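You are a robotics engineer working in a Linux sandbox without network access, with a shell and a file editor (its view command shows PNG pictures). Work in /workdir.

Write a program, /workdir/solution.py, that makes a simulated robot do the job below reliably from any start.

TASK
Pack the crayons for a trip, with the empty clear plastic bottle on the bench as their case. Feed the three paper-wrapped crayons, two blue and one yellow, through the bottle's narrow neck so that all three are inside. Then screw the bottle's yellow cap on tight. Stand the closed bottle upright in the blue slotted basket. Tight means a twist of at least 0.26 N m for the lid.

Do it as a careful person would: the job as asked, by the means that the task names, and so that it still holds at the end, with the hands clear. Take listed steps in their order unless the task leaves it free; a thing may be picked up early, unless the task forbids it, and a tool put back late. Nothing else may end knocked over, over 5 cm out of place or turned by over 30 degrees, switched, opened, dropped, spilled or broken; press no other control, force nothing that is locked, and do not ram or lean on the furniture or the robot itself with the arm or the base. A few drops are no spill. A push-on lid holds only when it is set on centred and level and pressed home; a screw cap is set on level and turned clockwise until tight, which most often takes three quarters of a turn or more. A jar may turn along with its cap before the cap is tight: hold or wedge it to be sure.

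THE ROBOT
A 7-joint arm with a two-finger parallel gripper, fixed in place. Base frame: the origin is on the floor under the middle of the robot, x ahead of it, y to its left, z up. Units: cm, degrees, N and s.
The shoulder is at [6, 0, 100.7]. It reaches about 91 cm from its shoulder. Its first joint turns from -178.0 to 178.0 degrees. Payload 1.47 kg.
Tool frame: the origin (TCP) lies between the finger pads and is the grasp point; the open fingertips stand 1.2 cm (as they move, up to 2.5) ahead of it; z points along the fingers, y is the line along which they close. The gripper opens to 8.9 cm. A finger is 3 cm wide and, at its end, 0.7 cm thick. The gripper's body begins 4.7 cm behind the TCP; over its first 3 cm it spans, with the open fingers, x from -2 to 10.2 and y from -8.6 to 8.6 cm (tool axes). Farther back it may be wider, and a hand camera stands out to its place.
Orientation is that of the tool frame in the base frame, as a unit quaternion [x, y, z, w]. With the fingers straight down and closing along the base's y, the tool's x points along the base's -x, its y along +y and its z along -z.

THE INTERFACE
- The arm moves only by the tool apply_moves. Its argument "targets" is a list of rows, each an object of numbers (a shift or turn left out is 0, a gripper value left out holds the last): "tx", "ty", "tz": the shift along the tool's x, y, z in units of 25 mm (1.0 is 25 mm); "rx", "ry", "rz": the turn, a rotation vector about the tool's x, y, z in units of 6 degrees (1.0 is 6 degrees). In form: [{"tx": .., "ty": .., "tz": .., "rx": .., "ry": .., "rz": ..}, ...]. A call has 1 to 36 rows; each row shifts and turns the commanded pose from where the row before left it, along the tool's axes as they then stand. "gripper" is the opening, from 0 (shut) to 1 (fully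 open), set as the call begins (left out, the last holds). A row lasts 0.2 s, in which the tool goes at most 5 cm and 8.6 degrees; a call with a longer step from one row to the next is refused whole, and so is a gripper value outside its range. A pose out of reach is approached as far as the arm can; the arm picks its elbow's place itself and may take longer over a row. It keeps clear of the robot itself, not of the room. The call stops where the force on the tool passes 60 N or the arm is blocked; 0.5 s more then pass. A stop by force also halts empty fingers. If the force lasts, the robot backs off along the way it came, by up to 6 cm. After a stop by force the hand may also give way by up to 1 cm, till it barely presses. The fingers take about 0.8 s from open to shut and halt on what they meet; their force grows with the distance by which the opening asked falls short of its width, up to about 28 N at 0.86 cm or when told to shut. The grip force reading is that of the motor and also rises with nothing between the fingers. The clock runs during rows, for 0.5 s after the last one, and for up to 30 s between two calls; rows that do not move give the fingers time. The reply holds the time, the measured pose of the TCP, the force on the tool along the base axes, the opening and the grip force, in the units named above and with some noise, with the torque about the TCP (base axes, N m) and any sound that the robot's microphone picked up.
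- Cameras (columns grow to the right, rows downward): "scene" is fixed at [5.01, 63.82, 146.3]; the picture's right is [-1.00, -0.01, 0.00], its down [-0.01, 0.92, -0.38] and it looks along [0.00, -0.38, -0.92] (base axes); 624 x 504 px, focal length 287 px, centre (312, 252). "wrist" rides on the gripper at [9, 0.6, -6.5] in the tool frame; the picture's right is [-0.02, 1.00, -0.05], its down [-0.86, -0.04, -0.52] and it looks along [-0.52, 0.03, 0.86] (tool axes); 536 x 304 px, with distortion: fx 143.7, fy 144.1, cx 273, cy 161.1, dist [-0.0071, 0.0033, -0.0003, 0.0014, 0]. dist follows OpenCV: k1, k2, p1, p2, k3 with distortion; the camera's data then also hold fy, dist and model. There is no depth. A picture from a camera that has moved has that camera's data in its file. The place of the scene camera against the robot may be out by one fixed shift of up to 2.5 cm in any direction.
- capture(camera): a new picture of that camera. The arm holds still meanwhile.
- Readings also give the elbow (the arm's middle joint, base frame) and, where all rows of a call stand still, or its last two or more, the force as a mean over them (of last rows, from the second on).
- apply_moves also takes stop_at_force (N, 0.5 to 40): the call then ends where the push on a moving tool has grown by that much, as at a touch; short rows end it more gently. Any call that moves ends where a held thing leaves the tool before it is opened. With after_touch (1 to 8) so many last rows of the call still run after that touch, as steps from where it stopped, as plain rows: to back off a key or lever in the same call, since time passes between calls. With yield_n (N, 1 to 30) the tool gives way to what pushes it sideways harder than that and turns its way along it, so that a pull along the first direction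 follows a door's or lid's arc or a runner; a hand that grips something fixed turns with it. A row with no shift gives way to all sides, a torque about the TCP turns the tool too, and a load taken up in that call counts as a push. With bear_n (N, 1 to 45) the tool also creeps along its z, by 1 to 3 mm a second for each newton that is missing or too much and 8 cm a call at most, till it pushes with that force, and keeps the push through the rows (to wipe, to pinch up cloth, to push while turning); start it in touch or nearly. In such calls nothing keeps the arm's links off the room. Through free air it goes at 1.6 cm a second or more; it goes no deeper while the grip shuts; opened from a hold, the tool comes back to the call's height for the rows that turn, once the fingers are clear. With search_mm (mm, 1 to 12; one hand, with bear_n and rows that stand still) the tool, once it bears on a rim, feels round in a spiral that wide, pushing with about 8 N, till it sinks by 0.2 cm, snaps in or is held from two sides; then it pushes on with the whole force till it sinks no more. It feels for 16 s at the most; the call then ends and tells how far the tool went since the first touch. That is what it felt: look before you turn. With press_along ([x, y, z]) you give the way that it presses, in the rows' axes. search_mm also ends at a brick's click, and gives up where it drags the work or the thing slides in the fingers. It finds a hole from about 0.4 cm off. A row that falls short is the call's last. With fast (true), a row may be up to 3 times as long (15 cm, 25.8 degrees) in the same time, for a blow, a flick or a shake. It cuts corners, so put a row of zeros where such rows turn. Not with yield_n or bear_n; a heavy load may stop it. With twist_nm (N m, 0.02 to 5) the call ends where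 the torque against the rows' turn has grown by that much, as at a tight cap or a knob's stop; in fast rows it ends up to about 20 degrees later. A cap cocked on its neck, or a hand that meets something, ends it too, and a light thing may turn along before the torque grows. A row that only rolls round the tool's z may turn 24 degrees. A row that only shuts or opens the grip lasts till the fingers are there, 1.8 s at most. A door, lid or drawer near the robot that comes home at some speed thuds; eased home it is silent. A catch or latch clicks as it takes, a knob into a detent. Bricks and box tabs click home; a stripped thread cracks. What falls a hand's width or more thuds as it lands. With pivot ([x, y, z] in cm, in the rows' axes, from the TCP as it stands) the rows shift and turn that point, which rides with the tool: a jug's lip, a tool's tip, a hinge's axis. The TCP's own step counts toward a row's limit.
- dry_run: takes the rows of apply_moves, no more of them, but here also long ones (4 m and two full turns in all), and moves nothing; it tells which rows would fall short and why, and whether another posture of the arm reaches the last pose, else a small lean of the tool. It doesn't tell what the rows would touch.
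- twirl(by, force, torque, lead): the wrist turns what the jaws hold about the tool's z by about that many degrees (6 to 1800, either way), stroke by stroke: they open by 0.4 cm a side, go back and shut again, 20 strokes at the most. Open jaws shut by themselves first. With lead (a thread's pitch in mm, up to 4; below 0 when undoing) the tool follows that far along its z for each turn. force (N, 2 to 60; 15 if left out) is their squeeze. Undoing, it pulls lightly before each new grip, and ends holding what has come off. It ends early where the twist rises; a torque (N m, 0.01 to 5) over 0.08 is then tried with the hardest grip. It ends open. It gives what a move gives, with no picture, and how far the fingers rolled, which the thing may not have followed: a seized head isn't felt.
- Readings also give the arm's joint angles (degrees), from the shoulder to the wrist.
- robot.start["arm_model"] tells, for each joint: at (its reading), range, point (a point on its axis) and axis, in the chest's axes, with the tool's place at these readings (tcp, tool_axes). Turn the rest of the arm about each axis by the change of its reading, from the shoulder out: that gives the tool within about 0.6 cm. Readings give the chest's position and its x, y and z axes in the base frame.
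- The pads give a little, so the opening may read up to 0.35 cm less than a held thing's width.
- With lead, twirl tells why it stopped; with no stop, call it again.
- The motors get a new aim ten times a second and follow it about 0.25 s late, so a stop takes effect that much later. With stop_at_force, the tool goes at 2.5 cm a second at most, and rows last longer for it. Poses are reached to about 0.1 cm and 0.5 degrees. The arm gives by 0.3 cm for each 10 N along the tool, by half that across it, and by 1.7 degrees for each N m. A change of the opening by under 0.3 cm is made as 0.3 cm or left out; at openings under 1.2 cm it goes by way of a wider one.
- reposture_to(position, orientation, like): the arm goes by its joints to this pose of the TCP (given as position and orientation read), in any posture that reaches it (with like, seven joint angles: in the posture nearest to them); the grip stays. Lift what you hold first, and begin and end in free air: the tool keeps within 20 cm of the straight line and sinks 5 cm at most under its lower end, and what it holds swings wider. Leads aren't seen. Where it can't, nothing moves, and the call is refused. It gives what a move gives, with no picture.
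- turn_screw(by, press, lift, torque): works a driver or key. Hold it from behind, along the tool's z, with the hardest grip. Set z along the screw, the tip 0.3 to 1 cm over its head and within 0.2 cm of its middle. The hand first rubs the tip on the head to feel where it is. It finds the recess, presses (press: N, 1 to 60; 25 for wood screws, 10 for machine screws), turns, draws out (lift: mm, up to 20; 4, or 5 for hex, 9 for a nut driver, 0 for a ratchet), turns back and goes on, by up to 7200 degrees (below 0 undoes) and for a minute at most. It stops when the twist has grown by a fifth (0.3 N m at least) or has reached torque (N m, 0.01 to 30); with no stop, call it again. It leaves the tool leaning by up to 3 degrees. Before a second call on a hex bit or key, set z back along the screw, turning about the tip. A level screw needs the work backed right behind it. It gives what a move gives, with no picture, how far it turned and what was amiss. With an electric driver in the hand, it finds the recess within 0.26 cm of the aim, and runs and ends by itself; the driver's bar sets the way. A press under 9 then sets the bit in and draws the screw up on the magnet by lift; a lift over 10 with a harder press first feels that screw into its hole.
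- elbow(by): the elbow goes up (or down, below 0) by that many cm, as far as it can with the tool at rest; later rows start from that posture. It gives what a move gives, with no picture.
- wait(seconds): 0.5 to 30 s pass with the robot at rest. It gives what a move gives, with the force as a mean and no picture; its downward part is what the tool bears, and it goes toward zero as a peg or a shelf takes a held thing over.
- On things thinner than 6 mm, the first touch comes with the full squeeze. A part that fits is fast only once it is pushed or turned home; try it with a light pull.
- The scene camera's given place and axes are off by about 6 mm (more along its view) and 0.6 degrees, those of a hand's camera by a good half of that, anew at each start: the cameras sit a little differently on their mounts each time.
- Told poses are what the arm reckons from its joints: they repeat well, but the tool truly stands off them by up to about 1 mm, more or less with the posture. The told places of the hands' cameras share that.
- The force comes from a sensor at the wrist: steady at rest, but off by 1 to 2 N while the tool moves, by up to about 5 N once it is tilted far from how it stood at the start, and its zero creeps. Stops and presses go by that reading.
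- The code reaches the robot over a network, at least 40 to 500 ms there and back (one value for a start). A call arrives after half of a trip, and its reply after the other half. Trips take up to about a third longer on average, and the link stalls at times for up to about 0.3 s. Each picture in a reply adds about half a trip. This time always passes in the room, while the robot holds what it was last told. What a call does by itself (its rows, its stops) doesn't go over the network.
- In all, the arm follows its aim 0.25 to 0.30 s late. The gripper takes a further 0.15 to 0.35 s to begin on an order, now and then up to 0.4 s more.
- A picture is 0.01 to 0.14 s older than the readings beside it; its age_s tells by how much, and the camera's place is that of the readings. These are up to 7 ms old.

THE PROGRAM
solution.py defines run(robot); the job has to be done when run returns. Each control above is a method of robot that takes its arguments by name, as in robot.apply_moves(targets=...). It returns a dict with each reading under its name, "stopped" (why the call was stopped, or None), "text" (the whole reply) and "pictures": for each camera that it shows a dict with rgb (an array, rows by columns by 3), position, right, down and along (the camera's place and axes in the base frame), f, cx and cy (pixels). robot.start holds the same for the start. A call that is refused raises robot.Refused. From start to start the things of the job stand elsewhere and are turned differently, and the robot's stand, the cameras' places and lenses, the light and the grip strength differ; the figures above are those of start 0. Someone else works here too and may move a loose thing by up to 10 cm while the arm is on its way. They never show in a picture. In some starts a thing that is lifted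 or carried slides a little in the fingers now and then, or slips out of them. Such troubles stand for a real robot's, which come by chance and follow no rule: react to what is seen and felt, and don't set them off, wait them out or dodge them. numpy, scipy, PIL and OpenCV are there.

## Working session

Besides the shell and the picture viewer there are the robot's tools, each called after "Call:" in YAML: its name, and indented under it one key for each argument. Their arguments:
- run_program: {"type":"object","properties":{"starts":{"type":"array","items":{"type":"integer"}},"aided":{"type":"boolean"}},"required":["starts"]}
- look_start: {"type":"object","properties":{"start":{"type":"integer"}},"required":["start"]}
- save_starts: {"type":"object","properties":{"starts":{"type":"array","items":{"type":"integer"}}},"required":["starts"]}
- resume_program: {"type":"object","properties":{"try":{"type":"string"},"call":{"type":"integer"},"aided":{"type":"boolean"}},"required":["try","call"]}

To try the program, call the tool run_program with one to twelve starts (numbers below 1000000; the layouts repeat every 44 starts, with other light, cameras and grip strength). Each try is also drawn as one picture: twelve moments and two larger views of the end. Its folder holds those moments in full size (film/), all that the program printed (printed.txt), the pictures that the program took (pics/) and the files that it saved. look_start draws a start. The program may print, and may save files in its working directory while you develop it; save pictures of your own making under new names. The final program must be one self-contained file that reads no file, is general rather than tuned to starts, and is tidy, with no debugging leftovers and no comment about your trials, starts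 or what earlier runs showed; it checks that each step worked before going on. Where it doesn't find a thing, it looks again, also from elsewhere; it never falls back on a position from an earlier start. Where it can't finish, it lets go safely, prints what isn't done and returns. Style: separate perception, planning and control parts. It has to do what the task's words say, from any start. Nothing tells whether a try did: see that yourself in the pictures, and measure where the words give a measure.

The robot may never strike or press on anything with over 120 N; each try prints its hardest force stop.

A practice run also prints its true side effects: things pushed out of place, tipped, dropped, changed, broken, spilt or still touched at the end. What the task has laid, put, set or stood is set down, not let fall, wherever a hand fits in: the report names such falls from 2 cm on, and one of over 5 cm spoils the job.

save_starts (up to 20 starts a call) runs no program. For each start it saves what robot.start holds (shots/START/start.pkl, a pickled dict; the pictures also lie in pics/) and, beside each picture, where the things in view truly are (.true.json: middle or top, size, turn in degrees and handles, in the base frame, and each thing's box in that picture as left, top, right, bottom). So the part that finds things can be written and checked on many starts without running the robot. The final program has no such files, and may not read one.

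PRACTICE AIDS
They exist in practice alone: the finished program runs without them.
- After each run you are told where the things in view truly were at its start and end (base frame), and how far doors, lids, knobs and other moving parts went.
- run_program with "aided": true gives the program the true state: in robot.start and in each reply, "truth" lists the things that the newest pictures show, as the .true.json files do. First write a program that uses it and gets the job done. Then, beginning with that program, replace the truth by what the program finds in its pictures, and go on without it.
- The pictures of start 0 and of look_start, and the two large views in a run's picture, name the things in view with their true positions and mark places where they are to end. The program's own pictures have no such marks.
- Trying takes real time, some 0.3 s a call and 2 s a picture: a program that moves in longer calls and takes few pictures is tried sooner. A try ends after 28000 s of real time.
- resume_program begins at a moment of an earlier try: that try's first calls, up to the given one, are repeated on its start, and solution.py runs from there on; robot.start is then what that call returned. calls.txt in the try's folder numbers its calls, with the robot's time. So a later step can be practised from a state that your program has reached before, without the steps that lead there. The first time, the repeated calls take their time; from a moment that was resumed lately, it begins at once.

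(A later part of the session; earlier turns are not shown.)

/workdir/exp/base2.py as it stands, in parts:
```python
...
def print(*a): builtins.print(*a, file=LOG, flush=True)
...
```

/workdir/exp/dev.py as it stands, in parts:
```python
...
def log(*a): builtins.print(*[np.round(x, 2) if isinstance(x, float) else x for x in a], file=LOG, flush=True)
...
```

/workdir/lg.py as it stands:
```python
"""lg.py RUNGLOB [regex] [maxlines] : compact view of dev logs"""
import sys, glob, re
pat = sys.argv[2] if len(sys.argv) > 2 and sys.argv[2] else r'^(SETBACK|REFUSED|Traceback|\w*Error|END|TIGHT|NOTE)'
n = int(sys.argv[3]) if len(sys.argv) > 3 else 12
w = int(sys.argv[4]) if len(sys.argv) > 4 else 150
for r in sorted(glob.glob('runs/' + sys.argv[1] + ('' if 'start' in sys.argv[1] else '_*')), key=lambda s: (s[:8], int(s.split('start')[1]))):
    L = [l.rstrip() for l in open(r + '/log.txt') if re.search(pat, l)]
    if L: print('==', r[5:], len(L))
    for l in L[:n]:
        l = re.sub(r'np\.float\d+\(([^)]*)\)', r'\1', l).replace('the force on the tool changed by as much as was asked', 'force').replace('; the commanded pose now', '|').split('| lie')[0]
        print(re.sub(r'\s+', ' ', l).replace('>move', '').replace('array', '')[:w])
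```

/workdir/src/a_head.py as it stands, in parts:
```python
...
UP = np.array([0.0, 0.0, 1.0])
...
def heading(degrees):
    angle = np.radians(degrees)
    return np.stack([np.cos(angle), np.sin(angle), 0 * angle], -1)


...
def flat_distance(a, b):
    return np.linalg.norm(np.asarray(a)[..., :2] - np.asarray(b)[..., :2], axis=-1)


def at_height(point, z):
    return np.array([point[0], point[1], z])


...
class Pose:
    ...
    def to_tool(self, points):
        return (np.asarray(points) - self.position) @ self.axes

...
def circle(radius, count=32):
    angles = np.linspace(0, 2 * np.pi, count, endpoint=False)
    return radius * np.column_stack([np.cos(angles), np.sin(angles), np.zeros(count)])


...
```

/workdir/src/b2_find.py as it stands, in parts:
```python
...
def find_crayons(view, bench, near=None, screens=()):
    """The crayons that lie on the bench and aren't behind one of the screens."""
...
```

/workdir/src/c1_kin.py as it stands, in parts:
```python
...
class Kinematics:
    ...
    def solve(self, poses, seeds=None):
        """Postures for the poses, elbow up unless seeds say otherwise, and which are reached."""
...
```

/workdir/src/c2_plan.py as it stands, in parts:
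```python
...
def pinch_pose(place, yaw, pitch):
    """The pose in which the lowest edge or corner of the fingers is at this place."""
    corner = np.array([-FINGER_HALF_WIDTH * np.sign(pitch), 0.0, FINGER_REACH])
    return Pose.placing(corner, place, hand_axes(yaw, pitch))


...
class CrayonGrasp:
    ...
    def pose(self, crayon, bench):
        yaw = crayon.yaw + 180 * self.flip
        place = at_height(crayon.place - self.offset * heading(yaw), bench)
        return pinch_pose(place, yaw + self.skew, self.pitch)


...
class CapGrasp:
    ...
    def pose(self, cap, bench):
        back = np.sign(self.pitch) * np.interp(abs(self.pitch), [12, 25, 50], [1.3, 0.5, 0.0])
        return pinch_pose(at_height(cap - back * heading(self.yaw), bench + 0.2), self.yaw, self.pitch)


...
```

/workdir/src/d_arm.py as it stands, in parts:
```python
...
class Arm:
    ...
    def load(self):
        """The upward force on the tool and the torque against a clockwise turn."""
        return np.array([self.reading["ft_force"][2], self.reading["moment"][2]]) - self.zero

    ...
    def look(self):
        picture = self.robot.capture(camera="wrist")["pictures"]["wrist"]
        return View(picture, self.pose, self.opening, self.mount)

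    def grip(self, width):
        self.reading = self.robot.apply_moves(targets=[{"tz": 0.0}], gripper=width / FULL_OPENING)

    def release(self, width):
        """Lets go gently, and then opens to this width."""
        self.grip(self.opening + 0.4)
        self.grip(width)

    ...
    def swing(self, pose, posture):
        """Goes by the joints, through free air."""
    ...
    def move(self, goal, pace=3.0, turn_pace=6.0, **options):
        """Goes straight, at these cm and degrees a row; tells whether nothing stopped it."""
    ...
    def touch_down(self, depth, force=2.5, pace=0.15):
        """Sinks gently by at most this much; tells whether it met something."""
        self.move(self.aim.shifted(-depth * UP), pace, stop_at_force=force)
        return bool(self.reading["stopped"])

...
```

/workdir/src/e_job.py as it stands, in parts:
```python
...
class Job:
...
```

```bash
cd /workdir && python3 lg.py 027_start0 "." 110 210
```

```text
== 027_start0 324
SCENE 75.96 [54.96 45.27] ring [31.57 35.46 95.97] cap [41.51 39.67 76.61] [(16.5, 66.2, 178, 'b', 0.93), (20.9, 41.7, 115, 'b', 0.9), (7.3, 58.6, 231, 'y', 0.78), (18.1, 89.0, 131, 'b', 0.53)]
PLAN a crayon CrayonGrasp(flip=1, pitch=35.0, offset=2.0, skew=0) 1.22
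 40 48.2 pick_crayon>approach>grip [ 66.82 -11.76 108.01] F [ 0.6 -1. 0. ] Mz 0.07 op 3.57
 41 51.0 pick_crayon>approach>go_to>swing [ 58.17 38. 108.85] F [ 0.3 -0.6 0. ] Mz 0.04 op 3.57 q[ 43 22 -2 72 -15 70 46]
 42 53.0 pick_crayon>approach>go_to>swing [ 14.24 63.25 108.75] F [ 0.4 -0.8 -0.1] Mz 0.11 op 3.57 q[ 98 39 -6 48 -31 95 93]
 43 56.4 follow><genexpr> [14.3 63.3 82.99] F [ 0.4 -1.2 0. ] Mz 0.12 op 3.57
 44 57.5 follow><genexpr> [14.35 66.33 83. ] F [ 0.5 -0.9 0.2] Mz 0.1 op 3.57
 45 shot 19 pick_crayon>look
CRAYON [16.57 66.15 76.36] 177.2 0.84
 46 59.5 pick_crayon [14.44 66.29 79.88] F [ 0.6 -1. 0.2] Mz 0.1 op 2.97
 47 62.0 pick_crayon>touch_down [14.4 66.29 78.85] F [ 0.7 -1.3 0.7] Mz 0.12 op 2.97 stopped in row 9: force
BENCH 75.94 -0.02
 48 63.0 pick_crayon>rise [14.4 66.29 78.85] F [ 0.5 -1.1 0.3] Mz 0.12 op 2.97
 49 64.6 pick_crayon>take>grip [14.41 66.3 78.86] F [ 0.6 -1.3 0.6] Mz 0.13 op 0.8
 50 shot 20 pick_crayon>take>look HELD crayon [ 0.4 -0.11 3.41] tilt 0
PLAN the bottle 0.15
 51 66.7 go_to>withdraw [14.42 66.28 82.91] F [ 0.7 -1.1 -0.1] Mz 0.11 op 0.8
 52 67.9 go_to>withdraw [14.31 63.3 82.84] F [ 0.5 -1.2 -0.2] Mz 0.12 op 0.8
 53 70.2 go_to>withdraw [ 14.33 63.3 102.75] F [ 0.6 -1.2 0.1] Mz 0.11 op 0.0 stopped in row 7: the held thing left the tool; the commanded pose is now the measured one
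 54 71.5 go_to>withdraw [ 14.34 63.3 108.76] F [ 0.6 -1. -0.1] Mz 0.11 op 0.0
SETBACK the crayon slipped | None
 55 shot 21 look
SCENE 75.94 [54.91 45.3 ] ring [31.55 35.44 95.97] cap [41.46 39.71 76.6 ] [(15.9, 63.4, 173, 'b', 0.92), (20.8, 41.8, 115, 'b', 0.88), (7.4, 58.6, 230, 'y', 0.79), (21.3, 90.2, 249, 'b', 0.56)]
PLAN a crayon CrayonGrasp(flip=1, pitch=35.0, offset=2.0, skew=0) 1.39
 95 120.0 pick_crayon>approach>grip [ 68.19 -18.97 107.91] F [ 0.8 -0.8 -0.1] Mz 0.03 op 3.57
 96 121.5 pick_crayon>approach>go_to>swing [ 70.67 8.88 108.82] F [ 0.6 -0.5 0.1] Mz 0.05 op 3.57 q[ 13 18 -2 81 -14 60 37]
 97 123.1 pick_crayon>approach>go_to>swing [ 61. 34.66 108.88] F [ 0.9 -0.7 0.2] Mz 0.04 op 3.57 q[ 41 25 -3 69 -19 73 57]
 98 125.2 pick_crayon>approach>go_to>swing [ 15.75 61.52 108.86] F [ 0.7 -1. 0.1] Mz 0.09 op 3.57 q[ 96 37 -4 51 -32 97 97]
 99 127.7 follow><genexpr> [15.85 61.62 82.9 ] F [ 0.6 -0.9 0.3] Mz 0.09 op 3.57
100 128.9 follow><genexpr> [13.66 63.64 82.87] F [ 0.8 -0.9 0.3] Mz 0.09 op 3.57
101 shot 41 pick_crayon>look
CRAYON [16.02 63.38 76.34] 173.5 0.84
102 130.8 pick_crayon [13.9 63.64 79.8 ] F [ 0.6 -1. 0.2] Mz 0.1 op 2.97
103 133.4 pick_crayon>touch_down [13.83 63.67 78.84] F [ 0.5 -1.2 0.7] Mz 0.09 op 2.97 stopped in row 9: force
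BENCH 75.93 -0.01
104 134.4 pick_crayon>rise [13.84 63.68 78.84] F [ 0.5 -1.2 0.4] Mz 0.12 op 2.97
105 136.0 pick_crayon>take>grip [13.84 63.68 78.93] F [ 0.7 -1.2 0.2] Mz 0.1 op 0.8
106 shot 42 pick_crayon>take>look HELD crayon [ 0.35 -0.08 3.45] tilt 16
PLAN the bottle 0.15
107 138.0 go_to>withdraw [13.88 63.62 82.91] F [ 0.7 -0.9 0.1] Mz 0.1 op 0.8
108 139.1 go_to>withdraw [15.88 61.51 82.84] F [ 0.6 -1.1 0.2] Mz 0.09 op 0.8
109 141.8 go_to>withdraw [ 15.8 61.44 108.83] F [ 0.7 -0.9 0.3] Mz 0.09 op 0.8
110 143.2 feed_crayon>go_to>swing [ 25.44 52.07 110.79] F [ 0.8 -0.7 -0.3] Mz -0.02 op 0.73 q[ 78 25 -3 59 -11 102 85]
111 144.0 feed_crayon>go_to>swing [ 25.48 52.06 110.86] F [ 0.5 -0.4 -0.1] Mz -0.01 op 0.0 q[ 78 25 -3 59 -11 102 85] heard: thud, thud | stopped: the held thing left the tool; the commanded pose is now the mea
SETBACK the arm was stopped on its way | the held thing left the tool; the commanded pose is now the measured one
112 shot 43 look
SCENE 75.93 [55. 45.18] ring [31.55 35.46 96.07] cap [41.5 39.69 76.72] [(23.2, 51.0, 158, 'b', 0.9), (20.8, 41.6, 115, 'b', 0.89), (7.3, 58.6, 231, 'y', 0.77), (52.8, 84.6, 360, 'y', 0.56)]
PLAN a crayon CrayonGrasp(flip=1, pitch=35.0, offset=2.0, skew=0) 0.87
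152 194.1 pick_crayon>approach>grip [ 70.73 -5.59 108.02] F [ 0.3 -0.5 0.2] Mz 0.07 op 3.57
153 196.7 pick_crayon>approach>go_to>swing [ 62.42 24.42 108.78] F [ 0.3 -0.3 0.4] Mz 0.03 op 3.57 q[24 14 0 83 -4 66 23]
154 198.4 pick_crayon>approach>go_to>swing [ 43.62 43.59 108.97] F [ 0.7 -0.3 -0.3] Mz 0.02 op 3.57 q[ 56 17 0 76 -18 83 65]
155 200.2 pick_crayon>approach>go_to>swing [ 21.19 51.76 108.8 ] F [ 0.9 -1. -0.2] Mz 0.07 op 3.57 q[ 90 19 -2 77 -32 95 109]
156 203.6 follow><genexpr> [21.22 51.88 82.94] F [ 1.1 -1. -0.2] Mz 0.05 op 3.57
157 shot 63 pick_crayon>look
CRAYON [23.3 50.98 76.33] 158.5 0.87
158 205.6 pick_crayon [21.3 51.83 79.87] F [ 1.1 -1. 0.1] Mz 0.06 op 2.97
159 208.1 pick_crayon>touch_down [21.28 51.82 78.85] F [ 1. -1.2 0.6] Mz 0.06 op 2.97 stopped in row 9: force
BENCH 75.94 0.01
160 209.1 pick_crayon>rise [21.28 51.82 78.85] F [ 1.1 -1.1 0.2] Mz 0.07 op 2.97
161 211.4 pick_crayon>take>grip [21.28 51.81 78.95] F [ 1.3 -0.1 2.1] Mz 0.08 op 0.8
162 shot 64 pick_crayon>take>look HELD crayon [ 0.34 -0.02 3.47] tilt 24
PLAN the bottle 0.15
163 213.4 go_to>withdraw [21.23 51.81 82.73] F [ 1.1 -1. -0.1] Mz 0.06 op 0.8
164 216.0 go_to>withdraw [ 21.15 51.72 108.72] F [ 1.3 -1. -0.3] Mz 0.06 op 0.8
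165 217.3 feed_crayon>go_to>swing [ 25. 46.3 110.83] F [ 0.8 -0.4 0.4] Mz 0.01 op 0.8 q[ 79 5 -5 88 -13 87 114]
166 218.6 feed_crayon>go_to>swing [ 27.85 41.38 112.5 ] F [-0.4 0.2 0.7] Mz 0.01 op 0.8 q[ 60 -9 0 104 4 75 121]
167 220.0 feed_crayon>go_to>swing [ 31.52 35.94 109.61] F [-1.1 0.5 0.5] Mz -0.04 op 0.8 q[ 47 -24 -1 128 23 55 125]
168 shot 65 feed_crayon>sight_bottle>look HELD crayon [ 0.29 -0.08 3.42] tilt 67
RING [31.62 35.36 96.07] 0.82 0.12
169 222.4 follow><genexpr> [ 31.6 32.69 105.62] F [-1.7 0.5 0.5] Mz -0.15 op 0.8
170 shot 66 feed_crayon>look HELD crayon [ 0.32 -0.09 3.41] tilt 89
171 226.8 feed_crayon>touch_down [ 31.61 32.75 100.89] F [-1.7 0.5 0.7] Mz -0.15 op 0.8
172 shot 67 feed_crayon>look HELD crayon [ 0.33 -0.09 3.35] tilt 90
173 228.5 feed_crayon>grip [ 31.61 32.74 100.89] F [-1.7 0.4 0.7] Mz -0.15 op 2.17 heard: thud
174 shot 68 feed_crayon>look
175 230.6 follow><genexpr> [ 31.61 32.73 105.76] F [-1.7 0.5 0.4] Mz -0.15 op 2.17
176 232.6 follow><genexpr> [ 31.58 35.88 109.73] F [-1.2 0.7 0.7] Mz -0.05 op 2.17
PLAN a crayon CrayonGrasp(flip=1, pitch=35.0, offset=2.0, skew=0) 0.88
177 234.3 pick_crayon>approach>grip [ 31.6 35.84 109.66] F [-1.1 0.4 0.7] Mz -0.05 op 3.57
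178 236.5 pick_crayon>approach>go_to>swing [ 19.9 43.63 108.83] F [ 2.3 -1. -0.7] Mz -0.13 op 3.57 q[ 84 22 -1 69 -19 117 143]
179 239.1 follow><genexpr> [19.87 43.62 82.88] F [ 1.4 -0.9 -0.3] Mz -0.08 op 3.57
180 shot 69 pick_crayon>look
CRAYON [21.03 41.66 76.34] 115.2 0.89
181 241.0 pick_crayon [20.17 43.62 79.74] F [ 1.6 -1.1 -0.6] Mz -0.08 op 2.97
182 243.4 pick_crayon>touch_down [20.13 43.66 78.85] F [ 1.6 -1.4 -0.1] Mz -0.09 op 2.97 stopped in row 8: force
BENCH 75.94 -0.0
183 244.4 pick_crayon>rise [20.13 43.67 78.86] F [ 1.6 -1.3 -0.6] Mz -0.09 op 2.97
184 245.9 pick_crayon>take>grip [20.1 43.66 78.88] F [ 1.5 -1.2 -0.5] Mz -0.08 op 0.8
185 shot 70 pick_crayon>take>look HELD crayon [ 0.32 -0.07 3.38] tilt 0
PLAN the bottle 0.14
186 248.0 go_to>withdraw [20.1 43.56 82.84] F [ 1.6 -1.1 -0.7] Mz -0.09 op 0.8
187 250.6 go_to>withdraw [ 19.92 43.53 108.81] F [ 1.6 -1.1 -0.9] Mz -0.09 op 0.8
188 251.8 feed_crayon>go_to>swing [ 23.08 41.5 110.7 ] F [ 0.4 -0.3 -0.5] Mz -0.01 op 0.8 q[ 71 9 -1 81 -4 105 131]
189 253.1 feed_crayon>go_to>swing [ 26.41 39.5 112.39] F [-0.3 0.3 0.1] Mz 0.02 op 0.8 q[ 63 -5 -6 97 11 89 121]
190 254.6 feed_crayon>go_to>swing [ 31.45 35.87 109.65] F [-1.2 0.4 0.4] Mz -0.04 op 0.8 q[ 48 -20 -5 123 27 64 108]
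191 shot 71 feed_crayon>sight_bottle>look HELD crayon [ 0.36 -0.11 3.32] tilt 66
RING [31.64 35.34 96.07] 0.82 0.03
192 256.9 follow><genexpr> [ 32.26 32.85 105.76] F [-1.8 0.5 0.3] Mz -0.15 op 0.8
193 shot 72 feed_crayon>look HELD crayon [0.31 0.01 3.32] tilt 91
194 261.4 feed_crayon>touch_down [ 32.3 32.89 100.92] F [-1.8 0.4 0.4] Mz -0.15 op 0.8
195 shot 73 feed_crayon>look HELD crayon [ 0.31 -0.04 3.25] tilt 91
196 263.1 feed_crayon>grip [ 32.3 32.89 100.96] F [-1.9 0.4 0.6] Mz -0.16 op 2.2 heard: thud, thud
197 shot 74 feed_crayon>look
198 265.1 follow><genexpr> [ 32.28 32.81 105.79] F [-1.7 0.4 0.2] Mz -0.15 op 2.2
199 267.1 follow><genexpr> [ 31.56 35.79 109.67] F [-1.2 0.5 0.5] Mz -0.04 op 2.2
PLAN a crayon CrayonGrasp(flip=1, pitch=45.0, offset=2.0, skew=0) 2.12
200 268.8 pick_crayon>approach>grip [ 31.56 35.8 109.69] F [-1.3 0.5 0.6] Mz -0.04 op 3.6
201 270.3 pick_crayon>approach>go_to>swing [ 27.24 41.47 109.06] F [-0.4 0. 0.6] Mz 0.0 op 3.6 q[ 63 -14 -2 116 3 62 97]
202 272.5 pick_crayon>approach>go_to>swing [ 19.71 49.28 109.37] F [-0.3 -0.3 0.7] Mz 0.04 op 3.6 q[ 82 -9 -1 114 -21 56 85]
203 274.1 pick_crayon>approach>go_to>swing [ 5.59 56.53 108.73] F [-0.8 -0.5 0.8] Mz 0.03 op 3.6 q[103 -4 -3 115 -48 46 76]
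```

```bash
cd /workdir && ls runs | tail -30; python3 lg.py 017_start0 "." 45 210
```

```text
013_start17
013_start2
014_start0
014_start12
014_start13
014_start16
014_start22
014_start23
014_start30
014_start36
014_start37
014_start39
014_start5
014_start9
015_start0
016_start0
017_start0
018_start0
019_start0
020_start39
021_start102
021_start14
021_start22
022_start14
023_start14
024_start14
025_start14
026_start14
027_start0
027_start22
== 017_start0 104
SCENE 76.01 Vessel(foot=([54.95, 45.22, 76.01]), heights=(0, 21.0), radii=(7.0, 10.35)) ring [31.52 35.49 96.02] cap [41.46 39.69 76.66] [(([16.46, 66.25, 76.5 ]), 178, 'blue', 0.92), (([20.81, 41.67, 76.26]), 
PLAN a crayon CrayonGrasp(flip=1, pitch=35.0, offset=2.0, skew=0) 1.61 [102. 25.06 -7.67 70.18 -31.47 89.73 98.42]
 40 50.6 pick_crayon>grip [ 66.85 -11.79 107.95] F [ 0.8 -1.1 0. ] Mz 0.08 op 3.95
 41 52.2 pick_crayon>go_to>swing [ 65.97 14.44 108.95] F [ 0.2 -0.8 0.2] Mz 0.06 op 3.95 q[17 10 -1 91 -7 56 24]
 42 54.5 pick_crayon>go_to>swing [ 54.83 36.6 108.96] F [ 0.2 -0.6 0.2] Mz 0.04 op 3.95 q[ 45 15 -3 82 -15 69 47]
 43 56.0 pick_crayon>go_to>swing [ 36.16 52. 109.03] F [ 0.3 -1. 0.1] Mz 0.08 op 3.95 q[ 72 20 -4 74 -23 80 72]
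 44 58.3 pick_crayon>go_to>swing [ 13.43 58.55 108.76] F [ 0.7 -1.1 0.2] Mz 0.11 op 3.95 q[100 25 -5 70 -32 90 98]
 45 61.8 pick_crayon>go_to [14.26 66.35 82.92] F [ 0.6 -1.1 0.1] Mz 0.12 op 3.95
 46 shot 19 pick_crayon>look
CRAYON [16.6 66.18 76.41] 177.2 0.84
 47 63.9 pick_crayon [14.37 66.31 79.84] F [ 0.3 -1.1 0. ] Mz 0.12 op 2.97
 48 66.6 pick_crayon>touch_down [14.39 66.32 78.83] F [ 0.8 -1.4 0.7] Mz 0.12 op 2.97 stopped in row 10: force
BENCH 75.95
 49 67.5 pick_crayon>rise [14.38 66.33 78.84] F [ 0.7 -1.3 0.3] Mz 0.13 op 2.97
 50 69.1 pick_crayon>grip [14.39 66.33 78.95] F [ 0.7 -1.1 0.4] Mz 0.11 op 0.8
HOLD [0.32 0. 3.41]
 51 shot 20 pick_crayon>look HELD crayon [ 0.37 -0.07 3.5 ] tilt 0
PLAN the bottle 330.0 0.15 [39.3 -1.89 -0.27 95.22 28.08 97.38 70.04]
 52 71.4 go_to>withdraw>rise [14.39 66.24 82.86] F [ 0.6 -1.2 -0.3] Mz 0.11 op 0.8
 53 74.9 feed_crayon>go_to>withdraw [ 13.53 58.69 108.75] F [ 0.5 -1.1 0.2] Mz 0.11 op 0.8
 54 76.3 feed_crayon>go_to>swing [ 23.35 49.87 110.87] F [ 0.6 -0.5 -0.1] Mz 0.0 op 0.8 q[ 82 17 -6 70 -11 98 87]
 55 77.7 feed_crayon>go_to>swing [ 28.34 41.92 112.44] F [-0.1 0.4 -0.1] Mz 0.01 op 0.8 q[ 60 9 -3 78 8 101 80]
 56 79.0 feed_crayon>go_to>swing [ 31.13 35.75 113.22] F [-1.1 0.8 0. ] Mz 0.03 op 0.8 q[ 49 -1 -10 95 27 97 70]
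 57 80.2 feed_crayon>go_to [ 31.1 35.77 109.63] F [-1. 0.8 -0.1] Mz 0.03 op 0.8
 58 shot 21 feed_crayon>sight_ring>look HELD crayon [ 0.34 -0.03 3.41] tilt 65
RING [31.6 35.41 96.02] 0.84
 59 83.3 feed_crayon [ 33.85 34.14 105.79] F [-1.4 0.8 -0.6] Mz 0.0 op 0.8
 60 shot 22 feed_crayon>look HELD crayon [ 0.29 -0.06 3.41] tilt 90
 61 87.7 feed_crayon>touch_down [ 33.85 34.15 100.98] F [-1.5 0.7 -0.6] Mz 0.01 op 0.8
 62 shot 23 feed_crayon>look HELD crayon [ 0.29 -0.05 3.4 ] tilt 90
 63 89.4 feed_crayon>grip [ 33.87 34.15 101.01] F [-1.4 0.9 -0.5] Mz 0.03 op 2.2 heard: thud
 64 shot 24 feed_crayon>look
 65 92.3 feed_crayon [ 33.95 34.1 105.7 ] F [-1.4 0.8 -0.7] Mz 0.01 op 2.2
 66 94.2 feed_crayon [ 31.19 35.7 109.72] F [-1.3 0.6 -0.2] Mz 0.0 op 2.2
PLAN a crayon CrayonGrasp(flip=1, pitch=35.0, offset=2.0, skew=0) 0.9 [ 85.04 22.09 -2.43 69.77 -19.32 117.22 142.93]
 67 95.9 pick_crayon>withdraw [ 31.18 35.7 113.3 ] F [-1.2 0.7 0.1] Mz 0.01 op 2.2
 68 97.2 pick_crayon>grip [ 31.2 35.7 113.25] F [-1. 0.7 -0.1] Mz 0.02 op 3.99
 69 99.6 pick_crayon>go_to>swing [ 19.84 43.72 108.77] F [ 1.3 -0.9 -0.8] Mz -0.09 op 3.99 q[ 84 22 -2 69 -19 117 143]
 70 102.2 pick_crayon>go_to [19.8 43.74 82.8 ] F [ 1.5 -0.7 -0.5] Mz -0.11 op 3.99
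 71 shot 25 pick_crayon>look
CRAYON [21.05 41.75 76.35] 115.3 0.88
 72 104.2 pick_crayon [20.08 43.83 79.73] F [ 1.6 -1. -0.9] Mz -0.09 op 3.01
 73 106.5 pick_crayon>touch_down [20.08 43.82 78.85] F [ 1.5 -0.8 -0.6] Mz -0.09 op 3.01 stopped in row 8: force
BENCH 75.97
 74 107.4 pick_crayon>rise [20.08 43.81 78.85] F [ 1.6 -1. -0.7] Mz -0.1 op 3.01
```

```bash
cd /workdir && cat build.py ed.py; cat exp/skip.py; python3 - <<'E'
import json,glob
t=json.load(open(sorted(glob.glob('shots/0/pics/*scene*.true.json'))[0]))
print(type(t)); 
L=t if isinstance(t,list) else t.get('things',t)
for x in L:
    if x['name'] in('crayon','lid'): print(x)
E
```

```text
import sys, glob
open('solution.py','w').write((''.join(open(f).read() for f in sorted(glob.glob('src/*.py')) + sys.argv[1:])).rstrip('\n') + '\n')
def sub(f, *pairs):
    s = open(f).read()
    for a, b in zip(pairs[::2], pairs[1::2]):
        assert s.count(a) >= 1, (f, a)
        s = s.replace(a, b)
    open(f, 'w').write(s)
def cut(f, a, b, new):
    s = open(f).read(); i = s.index(a); j = s.index(b, i + 1) if b else len(s)
    open(f, 'w').write(s[:i] + new + s[j:])

def _run(robot):
    job = Job(robot); job.unpacked = []; job.do()
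<class 'dict'>
{'name': 'crayon', 'centre': [16.7, 66.3, 76.3], 'size': [9.2, 0.8, 0.8], 'yaw': 179.0, 'tilt': 0, 'foot_top_z': [75.9, 76.7], 'box': [233, 379, 276, 385]}
{'name': 'crayon', 'centre': [7.4, 58.5, 76.3], 'size': [9.2, 0.8, 0.8], 'yaw': -131.0, 'tilt': 0, 'foot_top_z': [75.9, 76.7], 'box': [283, 329, 312, 363]}
{'name': 'crayon', 'centre': [21.2, 41.7, 76.3], 'size': [9.2, 0.8, 0.8], 'yaw': 116.0, 'tilt': 0, 'foot_top_z': [75.9, 76.7], 'box': [237, 258, 252, 291]}
```

```bash
cd /workdir && cat > exp/pinch.py <<'E'

def _run(robot):
    job = Job(robot); arm = job.arm
    near = np.array([21.2, 41.7, 76.3]); yaw = 296.0
    def truth():
        arm.look()
        ts = [t for t in robot.truth if t['name'] == 'crayon']
        t = min(ts, key=lambda t: flat_distance(t['centre'], near))
        return np.array(t['centre']), t
    p = pinch_pose(at_height(near, 92), yaw, 0.0)
    q, ok = job.kinematics.solve([p]); arm.swing(p, q[0]); arm.grip(3.0)
    for pitch, rise in product((35, 20, 10, 0), (0.0, 0.08, 0.16, 0.24, 0.32)):
        arm.move(pinch_pose(at_height(near - 2 * heading(yaw), 79.9), yaw, pitch), 2.0)
        seen = [s for s in find_crayons(arm.look(), 75.94, near)]
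        near, t = truth()
        s = min(seen, key=lambda s: flat_distance(s.place, near)); yaw = yaw + (s.yaw - yaw + 90) % 180 - 90
        arm.move(pinch_pose(at_height(near - 2 * heading(yaw), 76.6), yaw, pitch), 1.0)
        arm.touch_down(2.0); z0 = arm.pose.position[2]; f0 = arm.reading['ft_force'][2]
        if rise: arm.rise(rise)
        z1 = arm.pose.position[2]
        arm.grip(0.0); o1 = arm.opening; z2 = arm.pose.position[2]; f2 = arm.reading['ft_force'][2]
        arm.rise(0.8); o2 = arm.opening
        for k in range(2):
            steps = [np.r_[(s * UP) @ arm.aim.axes, 0, 0, 0] for s in (1.5, 0, -1.5, 0) * 4]
            arm._run(steps, arm.aim)
        o3 = arm.opening
        c, t = truth()
        log('NOTE', pitch, rise, 'dz', z1 - z0, z2 - z0, 'F', f0, f2, 'op', o1, o2, o3, arm.pose.to_tool(c), t['foot_top_z'])
        arm.touch_down(arm.pose.position[2] - z0, 2.5, 0.2)
        arm.release(3.0)
E
python3 build.py exp/dev.py exp/pinch.py
```

```text
(no output)
```

Call:
run_program:
  starts: [0]
  aided: true

```text
start 0: the program ran to its end; ended at 439 s after 278 calls; force stops 0; side effects: the hand isn't clear of crayon; picture: runs/028_start0/film.png
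truly, at the start (base frame, cm): crayon middle [16.7, 66.3, 76.3], turned 179.0 degrees; bottle top [31.7, 35.3, 76.3], turned -170.0 degrees; crayon middle [7.4, 58.5, 76.3], turned -131.0 degrees; crayon middle [21.2, 41.7, 76.3], turned 116.0 degrees; water bottle middle [31.7, 35.3, 86.6], turned -170.0 degrees
truly, at the end (base frame, cm): crayon middle [16.7, 66.3, 76.3], turned 179.0 degrees; bottle top [31.7, 35.3, 76.3], turned -170.0 degrees; crayon middle [7.4, 58.5, 76.3], turned -131.0 degrees; crayon middle [23.1, 42.3, 76.3], turned 105.0 degrees; water bottle middle [31.7, 35.3, 86.6], turned -170.0 degrees; lid middle [41.7, 39.6, 76.6], turned 31.0 degrees; paper ball middle [48.3, 60.6, 78.1], turned 22.0 degrees; outer folded bag strip middle [36.3, 73.5, 77.1], its own corners [[24.8, 69.3, 76.0], [33.9, 61.5, 76.0], [40.9, 69.7, 76.0], [31.8, 77.5, 76.0]], 37% lying open; waste basket middle [55.0, 45.0, 86.5], turned 50.0 degrees; inner folded bag strip middle [37.6, 75.0, 77.6], its own corners [[31.8, 77.5, 76.0], [40.9, 69.7, 76.0], [42.3, 71.4, 76.1], [33.2, 79.1, 76.1]], 15% lying open; bin bag roll middle [37.6, 75.0, 77.8], turned -41.0 degrees; orange peel middle [49.4, 71.6, 76.6], turned 37.0 degrees; wad of stained kitchen paper middle [19.6, 87.8, 79.9], turned 135.0 degrees; waste basket middle [19.5, 87.7, 86.5], turned 49.0 degrees; green basket's bag middle [19.3, 87.8, 89.8]
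```

```bash
cd /workdir && python3 lg.py 028
```

```text
== 028_start0 20
NOTE 35 0.0 dz 0.0 0.02 F -0.2 -0.2 op 0.8 0.8 0.8 [ 0.25 -0.09 3.29] [76.7, 77.5]
NOTE 35 0.08 dz 0.1 0.09 F -0.3 -0.8 op 0.8 0.8 0.0 [-0.22 -0.04 4.01] [75.9, 76.7]
NOTE 35 0.16 dz 0.12 0.11 F -0.2 -0.9 op 0.8 0.8 0.8 [ 0.28 -0.04 3.36] [76.7, 77.7]
NOTE 35 0.24 dz 0.21 0.21 F -0.4 -0.8 op 0.8 0.8 0.8 [ 0.16 -0.13 3.42] [76.7, 77.7]
NOTE 35 0.32 dz 0.33 0.32 F -0.3 -0.9 op 0.77 0.77 0.77 [ 0.2 -0.12 3.51] [76.7, 77.7]
NOTE 20 0.0 dz 0.0 0.02 F 0.2 0.3 op 0.8 0.8 0.8 [ 0.5 -0.1 2.89] [76.4, 77.8]
NOTE 20 0.08 dz 0.11 0.1 F 0.0 -0.3 op 0.8 0.8 0.8 [ 0.56 -0.04 2.99] [76.6, 77.6]
NOTE 20 0.16 dz 0.1 0.18 F 0.3 -0.1 op 0.8 0.8 0.8 [ 0.45 -0.02 2.97] [76.6, 77.6]
NOTE 20 0.24 dz 0.21 0.2 F 0.0 -0.4 op 0.8 0.8 0.8 [ 0.46 -0.04 2.97] [76.7, 77.7]
NOTE 20 0.32 dz 0.33 0.32 F 0.3 -0.3 op 0.77 0.77 0.77 [ 0.36 -0.06 3.04] [76.7, 77.7]
NOTE 10 0.0 dz 0.0 0.02 F 0.2 0.5 op 0.8 0.8 0.8 [ 0.49 -0.05 2.44] [76.6, 77.7]
NOTE 10 0.08 dz 0.1 0.1 F 0.4 -0.1 op 0.8 0.8 0.8 [ 0.6 -0.1 2.57] [76.6, 77.6]
```

```bash
cd /workdir && python3 lg.py 028 NOTE 30; python3 lg.py 028 "." 40 170 | tail -26
```

```text
== 028_start0 20
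NOTE 35 0.0 dz 0.0 0.02 F -0.2 -0.2 op 0.8 0.8 0.8 [ 0.25 -0.09 3.29] [76.7, 77.5]
NOTE 35 0.08 dz 0.1 0.09 F -0.3 -0.8 op 0.8 0.8 0.0 [-0.22 -0.04 4.01] [75.9, 76.7]
NOTE 35 0.16 dz 0.12 0.11 F -0.2 -0.9 op 0.8 0.8 0.8 [ 0.28 -0.04 3.36] [76.7, 77.7]
NOTE 35 0.24 dz 0.21 0.21 F -0.4 -0.8 op 0.8 0.8 0.8 [ 0.16 -0.13 3.42] [76.7, 77.7]
NOTE 35 0.32 dz 0.33 0.32 F -0.3 -0.9 op 0.77 0.77 0.77 [ 0.2 -0.12 3.51] [76.7, 77.7]
NOTE 20 0.0 dz 0.0 0.02 F 0.2 0.3 op 0.8 0.8 0.8 [ 0.5 -0.1 2.89] [76.4, 77.8]
NOTE 20 0.08 dz 0.11 0.1 F 0.0 -0.3 op 0.8 0.8 0.8 [ 0.56 -0.04 2.99] [76.6, 77.6]
NOTE 20 0.16 dz 0.1 0.18 F 0.3 -0.1 op 0.8 0.8 0.8 [ 0.45 -0.02 2.97] [76.6, 77.6]
NOTE 20 0.24 dz 0.21 0.2 F 0.0 -0.4 op 0.8 0.8 0.8 [ 0.46 -0.04 2.97] [76.7, 77.7]
NOTE 20 0.32 dz 0.33 0.32 F 0.3 -0.3 op 0.77 0.77 0.77 [ 0.36 -0.06 3.04] [76.7, 77.7]
NOTE 10 0.0 dz 0.0 0.02 F 0.2 0.5 op 0.8 0.8 0.8 [ 0.49 -0.05 2.44] [76.6, 77.7]
NOTE 10 0.08 dz 0.1 0.1 F 0.4 -0.1 op 0.8 0.8 0.8 [ 0.6 -0.1 2.57] [76.6, 77.6]
NOTE 10 0.16 dz 0.1 0.2 F 0.6 0.2 op 0.8 0.8 0.0 [ 0.44 -0.1 3.46] [75.9, 76.8]
NOTE 10 0.24 dz 0.21 0.2 F 0.5 0.1 op 0.8 0.8 0.8 [ 0.41 -0.06 2.65] [76.7, 77.7]
NOTE 10 0.32 dz 0.36 0.35 F 0.6 0.0 op 0.77 0.77 0.77 [ 0.52 -0.06 2.73] [76.7, 77.7]
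NOTE 0 0.0 dz 0.0 0.0 F 0.6 0.5 op 0.8 0.8 0.8 [ 2.04 -0.08 2.16] [76.6, 77.6]
NOTE 0 0.08 dz 0.11 0.11 F 0.8 0.3 op 0.8 0.8 0.0 [ 2.12 -0.11 2.97] [75.9, 76.8]
NOTE 0 0.16 dz 0.09 0.09 F 0.2 0.1 op 0.8 0.8 0.8 [ 2. -0.01 2.23] [76.7, 77.7]
NOTE 0 0.24 dz 0.23 0.22 F 0.4 0.1 op 0.8 0.8 0.8 [ 1.97 -0.07 2.26] [76.7, 77.7]
NOTE 0 0.32 dz 0.36 0.34 F 0.6 0.0 op 0.77 0.77 0.77 [2.06 0.01 2.39] [76.7, 77.7]
 14 26.9 release>grip [20.24 43.71 78.87] F [ 1.4 -1.2 -0.4] Mz -0.1 op 1.19
 15 28.3 release>grip [20.24 43.71 78.87] F [ 1.6 -1.2 -0.7] Mz -0.1 op 3.01
 16 29.4 move [20.24 43.53 82.78] F [ 1.4 -1.4 -1. ] Mz -0.09 op 3.01
 17 shot 3 look
 18 shot 4 truth>look
 19 31.8 move [20.3 43.69 79.51] F [ 1.6 -1.2 -0.7] Mz -0.1 op 3.01
 20 33.8 touch_down [20.27 43.75 78.86] F [ 1.4 -1.5 -0.3] Mz -0.09 op 3.01 stopped in row 7: force
 21 34.8 rise [20.27 43.72 78.96] F [ 1.6 -1.1 -0.9] Mz -0.1 op 3.01
 22 36.4 grip [20.27 43.72 78.95] F [ 1.5 -1.2 -0.8] Mz -0.1 op 0.8
 23 37.3 rise [20.28 43.7 79.77] F [ 1.5 -1.3 -0.7] Mz -0.09 op 0.8
 24 40.3 [20.33 43.73 79.75] F [ 1.5 -1.2 -0.7] Mz -0.09 op 0.0 stopped in row 12: the held thing left the tool; the commanded pose is now the measured one
 25 44.2 [20.31 43.71 79.72] F [ 1.6 -1.4 -0.8] Mz -0.09 op 0.0
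 26 shot 5 truth>look HELD crayon [-0.22 -0.04 4.01] tilt 0
NOTE 35 0.08 dz 0.1 0.09 F -0.3 -0.8 op 0.8 0.8 0.0 [-0.22 -0.04 4.01] [75.9, 76.7]
 27 45.9 touch_down [20.33 43.72 79.57] F [ 1.4 -1.2 -0.4] Mz -0.08 op 0.0 stopped in row 3: force
 28 47.4 release>grip [20.33 43.72 79.57] F [ 1.3 -1.1 -0.6] Mz -0.08 op 0.38
 29 48.9 release>grip [20.33 43.72 79.57] F [ 1.4 -1.3 -0.8] Mz -0.07 op 3.01
 30 50.1 move [20.31 43.77 82.8 ] F [ 1.7 -1.5 -1.1] Mz -0.11 op 3.01
 31 shot 6 look
 32 shot 7 truth>look
 33 52.4 move [20.9 43.97 79.47] F [ 1.4 -1.3 -0.7] Mz -0.08 op 3.01
 34 54.4 touch_down [20.89 44. 78.85] F [ 1.3 -1.4 -0.2] Mz -0.08 op 3.01 stopped in row 7: force
 35 55.4 rise [20.87 43.99 78.97] F [ 1.4 -1.2 -0.9] Mz -0.09 op 3.01
 36 57.0 grip [20.87 43.99 78.96] F [ 1.4 -1.2 -0.9] Mz -0.08 op 0.8
 37 57.9 rise [20.88 43.99 79.76] F [ 1.4 -1.3 -1.1] Mz -0.08 op 0.8
 38 61.9 [20.88 44.06 79.81] F [ 1.5 -1.3 -1. ] Mz -0.08 op 0.8
```

```bash
cd /workdir && cat > exp/pinch2.py <<'E'

def _run(robot):
    job = Job(robot); arm = job.arm
    def truth(name, near):
        arm.look()
        ts = [t for t in robot.truth if t['name'] == name]
        t = min(ts, key=lambda t: flat_distance(t['centre'], near))
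        return np.array(t['centre']), t
    near = np.array([21.2, 41.7, 76.3]); yaw = 296.0
    p = pinch_pose(at_height(near, 92), yaw, 0.0)
    q, ok = job.kinematics.solve([p]); arm.swing(p, q[0]); arm.grip(3.0)
    for rep, (pitch, off, ask) in product(range(5), ((35, 2, 0.0), (35, 2, 0.5), (0, 0, 0.0))):
        arm.move(pinch_pose(at_height(near - 2 * heading(yaw), 79.9), yaw, pitch), 2.0)
        seen = [s for s in find_crayons(arm.look(), 75.94, near)]
        near, t = truth('crayon', near)
        s = min(seen, key=lambda s: flat_distance(s.place, near)); yaw = yaw + (s.yaw - yaw + 90) % 180 - 90
        arm.move(pinch_pose(at_height(near - off * heading(yaw), 76.6), yaw, pitch), 1.0)
        arm.touch_down(2.0); z0 = arm.pose.position[2]
        arm.grip(ask); o1 = arm.opening; gf = arm.reading['gripper_force']
        arm.rise(0.8); t0 = arm.reading['time']
        for k in range(4):
            steps = [np.r_[(s * UP) @ arm.aim.axes, 0, 0, 0] for s in (1.5, 0, -1.5, 0) * 9]
            if not arm._run(steps, arm.aim): break
        c, t = truth('crayon', near)
        log('NOTE', pitch, off, ask, 'op', o1, gf, arm.opening, 'dur', arm.reading['time'] - t0, arm.pose.to_tool(c), t['foot_top_z'])
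        if arm.opening > 0.6: arm.touch_down(arm.pose.position[2] - z0, 2.5, 0.2)
        arm.grip(3.0)
E
python3 build.py exp/dev.py exp/pinch2.py
```

```text
(no output)
```

Call:
run_program:
  starts: [0]
  aided: true

```text
start 0: the program ran to its end; ended at 647 s after 209 calls; force stops 0; side effects: the hand isn't clear of crayon; picture: runs/029_start0/film.png
truly, at the start (base frame, cm): crayon middle [16.7, 66.3, 76.3], turned 179.0 degrees; bottle top [31.7, 35.3, 76.3], turned -170.0 degrees; crayon middle [7.4, 58.5, 76.3], turned -131.0 degrees; crayon middle [21.2, 41.7, 76.3], turned 116.0 degrees; water bottle middle [31.7, 35.3, 86.6], turned -170.0 degrees
truly, at the end (base frame, cm): crayon middle [16.7, 66.3, 76.3], turned 179.0 degrees; bottle top [31.7, 35.3, 76.3], turned -170.0 degrees; crayon middle [7.4, 58.5, 76.3], turned -131.0 degrees; crayon middle [22.0, 41.4, 76.3], turned 100.0 degrees; water bottle middle [31.7, 35.3, 86.6], turned -170.0 degrees; lid middle [41.7, 39.6, 76.6], turned 31.0 degrees; paper ball middle [48.3, 60.6, 78.1], turned 22.0 degrees; waste basket middle [55.0, 45.0, 86.5], turned 50.0 degrees; outer folded bag strip middle [36.3, 73.5, 77.1], its own corners [[24.8, 69.3, 76.0], [33.9, 61.5, 76.0], [40.9, 69.7, 76.0], [31.8, 77.5, 76.0]], 37% lying open; inner folded bag strip middle [37.6, 75.0, 77.6], its own corners [[31.8, 77.5, 76.0], [40.9, 69.7, 76.0], [42.3, 71.4, 76.1], [33.2, 79.1, 76.1]], 15% lying open; bin bag roll middle [37.6, 75.0, 77.8], turned -41.0 degrees; orange peel middle [49.4, 71.6, 76.6], turned 37.0 degrees
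```

```bash
cd /workdir && python3 lg.py 029 "NOTE|Trace" 30
```

```text
== 029_start0 15
NOTE 35 2 0.0 op 0.8 28.6 0.8 dur 31.8 [ 0.26 -0.04 3.29] [76.7, 77.5]
NOTE 35 2 0.5 op 0.8 22.0 0.49 dur 14.5 [-0.7 0.02 5.14] [75.8, 76.9]
NOTE 0 0 0.0 op 0.8 27.9 0.8 dur 31.8 [ 0.07 -0.06 2.17] [76.7, 77.6]
NOTE 35 2 0.0 op 0.8 27.9 0.8 dur 31.9 [ 0.27 -0.04 3.34] [76.4, 77.8]
NOTE 35 2 0.5 op 0.8 22.0 0.8 dur 31.8 [ 0.29 -0.11 3.37] [76.4, 77.8]
NOTE 0 0 0.0 op 0.8 27.6 0.8 dur 31.9 [-0.02 -0.03 2.14] [76.6, 77.7]
NOTE 35 2 0.0 op 0.8 28.3 0.8 dur 31.8 [ 0.31 -0. 3.33] [76.4, 77.7]
NOTE 35 2 0.5 op 0.8 22.5 0.8 dur 31.8 [ 0.23 -0.04 3.31] [76.4, 77.7]
NOTE 0 0 0.0 op 0.8 27.9 0.8 dur 31.8 [ 0.01 -0.05 2.12] [76.6, 77.6]
NOTE 35 2 0.0 op 0.8 27.7 0.8 dur 31.9 [ 0.39 -0.1 3.36] [76.6, 77.6]
NOTE 35 2 0.5 op 0.8 22.8 0.8 dur 31.8 [ 0.21 -0.08 3.38] [76.2, 77.8]
NOTE 0 0 0.0 op 0.8 27.8 0.77 dur 31.8 [-0.05 -0.09 2. ] [76.7, 77.7]
NOTE 35 2 0.0 op 0.8 28.2 0.8 dur 31.8 [ 0.39 -0.03 3.32] [76.7, 77.7]
NOTE 35 2 0.5 op 0.8 22.2 0.8 dur 31.8 [ 0.34 -0.07 3.39] [76.3, 77.8]
NOTE 0 0 0.0 op 0.8 27.8 0.77 dur 31.8 [-0. -0.08 2.02] [76.7, 77.8]
```

```bash
cd /workdir
cat truth.py | head -30; python3 - <<'E'
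import json,glob,numpy as np
import matplotlib
E
python3 - <<'E'
import json,glob,numpy as np, cv2
W=200; img=np.full((4*W+0,11*W,3),255,np.uint8)
names=set(); tilts=[]
for s in range(44):
    T=[]
    for f in glob.glob(f'/workdir/shots/{s}/pics/*.true.json'):
        t=json.load(open(f)); T+=t['things'] if isinstance(t,dict) else t
    ox,oy=(s%11)*W,(s//11)*W
    P=lambda c:(int(ox+(c[0]+30)*1.45),int(oy+W-(c[1]+30)*1.45))
    cv2.rectangle(img,(ox,oy),(ox+W,oy+W),(200,200,200)); cv2.putText(img,str(s),(ox+3,oy+14),0,.5,(0,0,0))
    cv2.circle(img,P((6,0)),6,(0,0,0),-1)
    for x in T:
        n=x['name']; names.add(n); c=x.get('centre')
        if c is None: continue
        if n=='crayon':
            d=4.6*np.array([np.cos(np.radians(x['yaw'])),np.sin(np.radians(x['yaw']))]); cv2.line(img,P(c[:2]-d),P(c[:2]+d),(0,0,255),2)
        elif n=='lid': cv2.circle(img,P(c),3,(0,200,255),-1); tilts.append(x['tilt'])
        elif n=='water bottle': cv2.circle(img,P(c),5,(255,0,255),2)
        elif 'waste basket' in n: cv2.circle(img,P(c),15,(255,0,0) if np.hypot(c[0]-6,c[1])<69 else (0,160,0),1)
        elif n!='bottle': cv2.circle(img,P(c),3,(120,120,120),-1)
print(names); print(tilts)
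cv2.imwrite('/workdir/tmp/m.png',img)
E
```

```text
import json,pickle,numpy as np
def things(i):
    out=[]
    for c in('scene','wrist'):
        for t in json.load(open(f'shots/{i}/pics/000_{c}.true.json'))['things']:
            t=dict(t); t.pop('box',None)
            if t not in out: out.append(t)
    return out
{'blue waste basket', 'lid', 'paper ball', 'waste basket', "green basket's bag drawstring", 'orange peel', "green basket's bag", 'bottle', 'crayon', 'water bottle'}
[0, 0, 0, 0, 0, 0, 0, 0, 0, 0, 0, 0, 0, 0, 0, 0, 0, 0, 0, 0, 0, 0, 0, 0, 0, 0, 0, 0, 0, 0, 0, 0, 0, 0, 0, 0]Traceback (most recent call last):
  File "<stdin>", line 2, in <module>
ModuleNotFoundError: No module named 'matplotlib'
```

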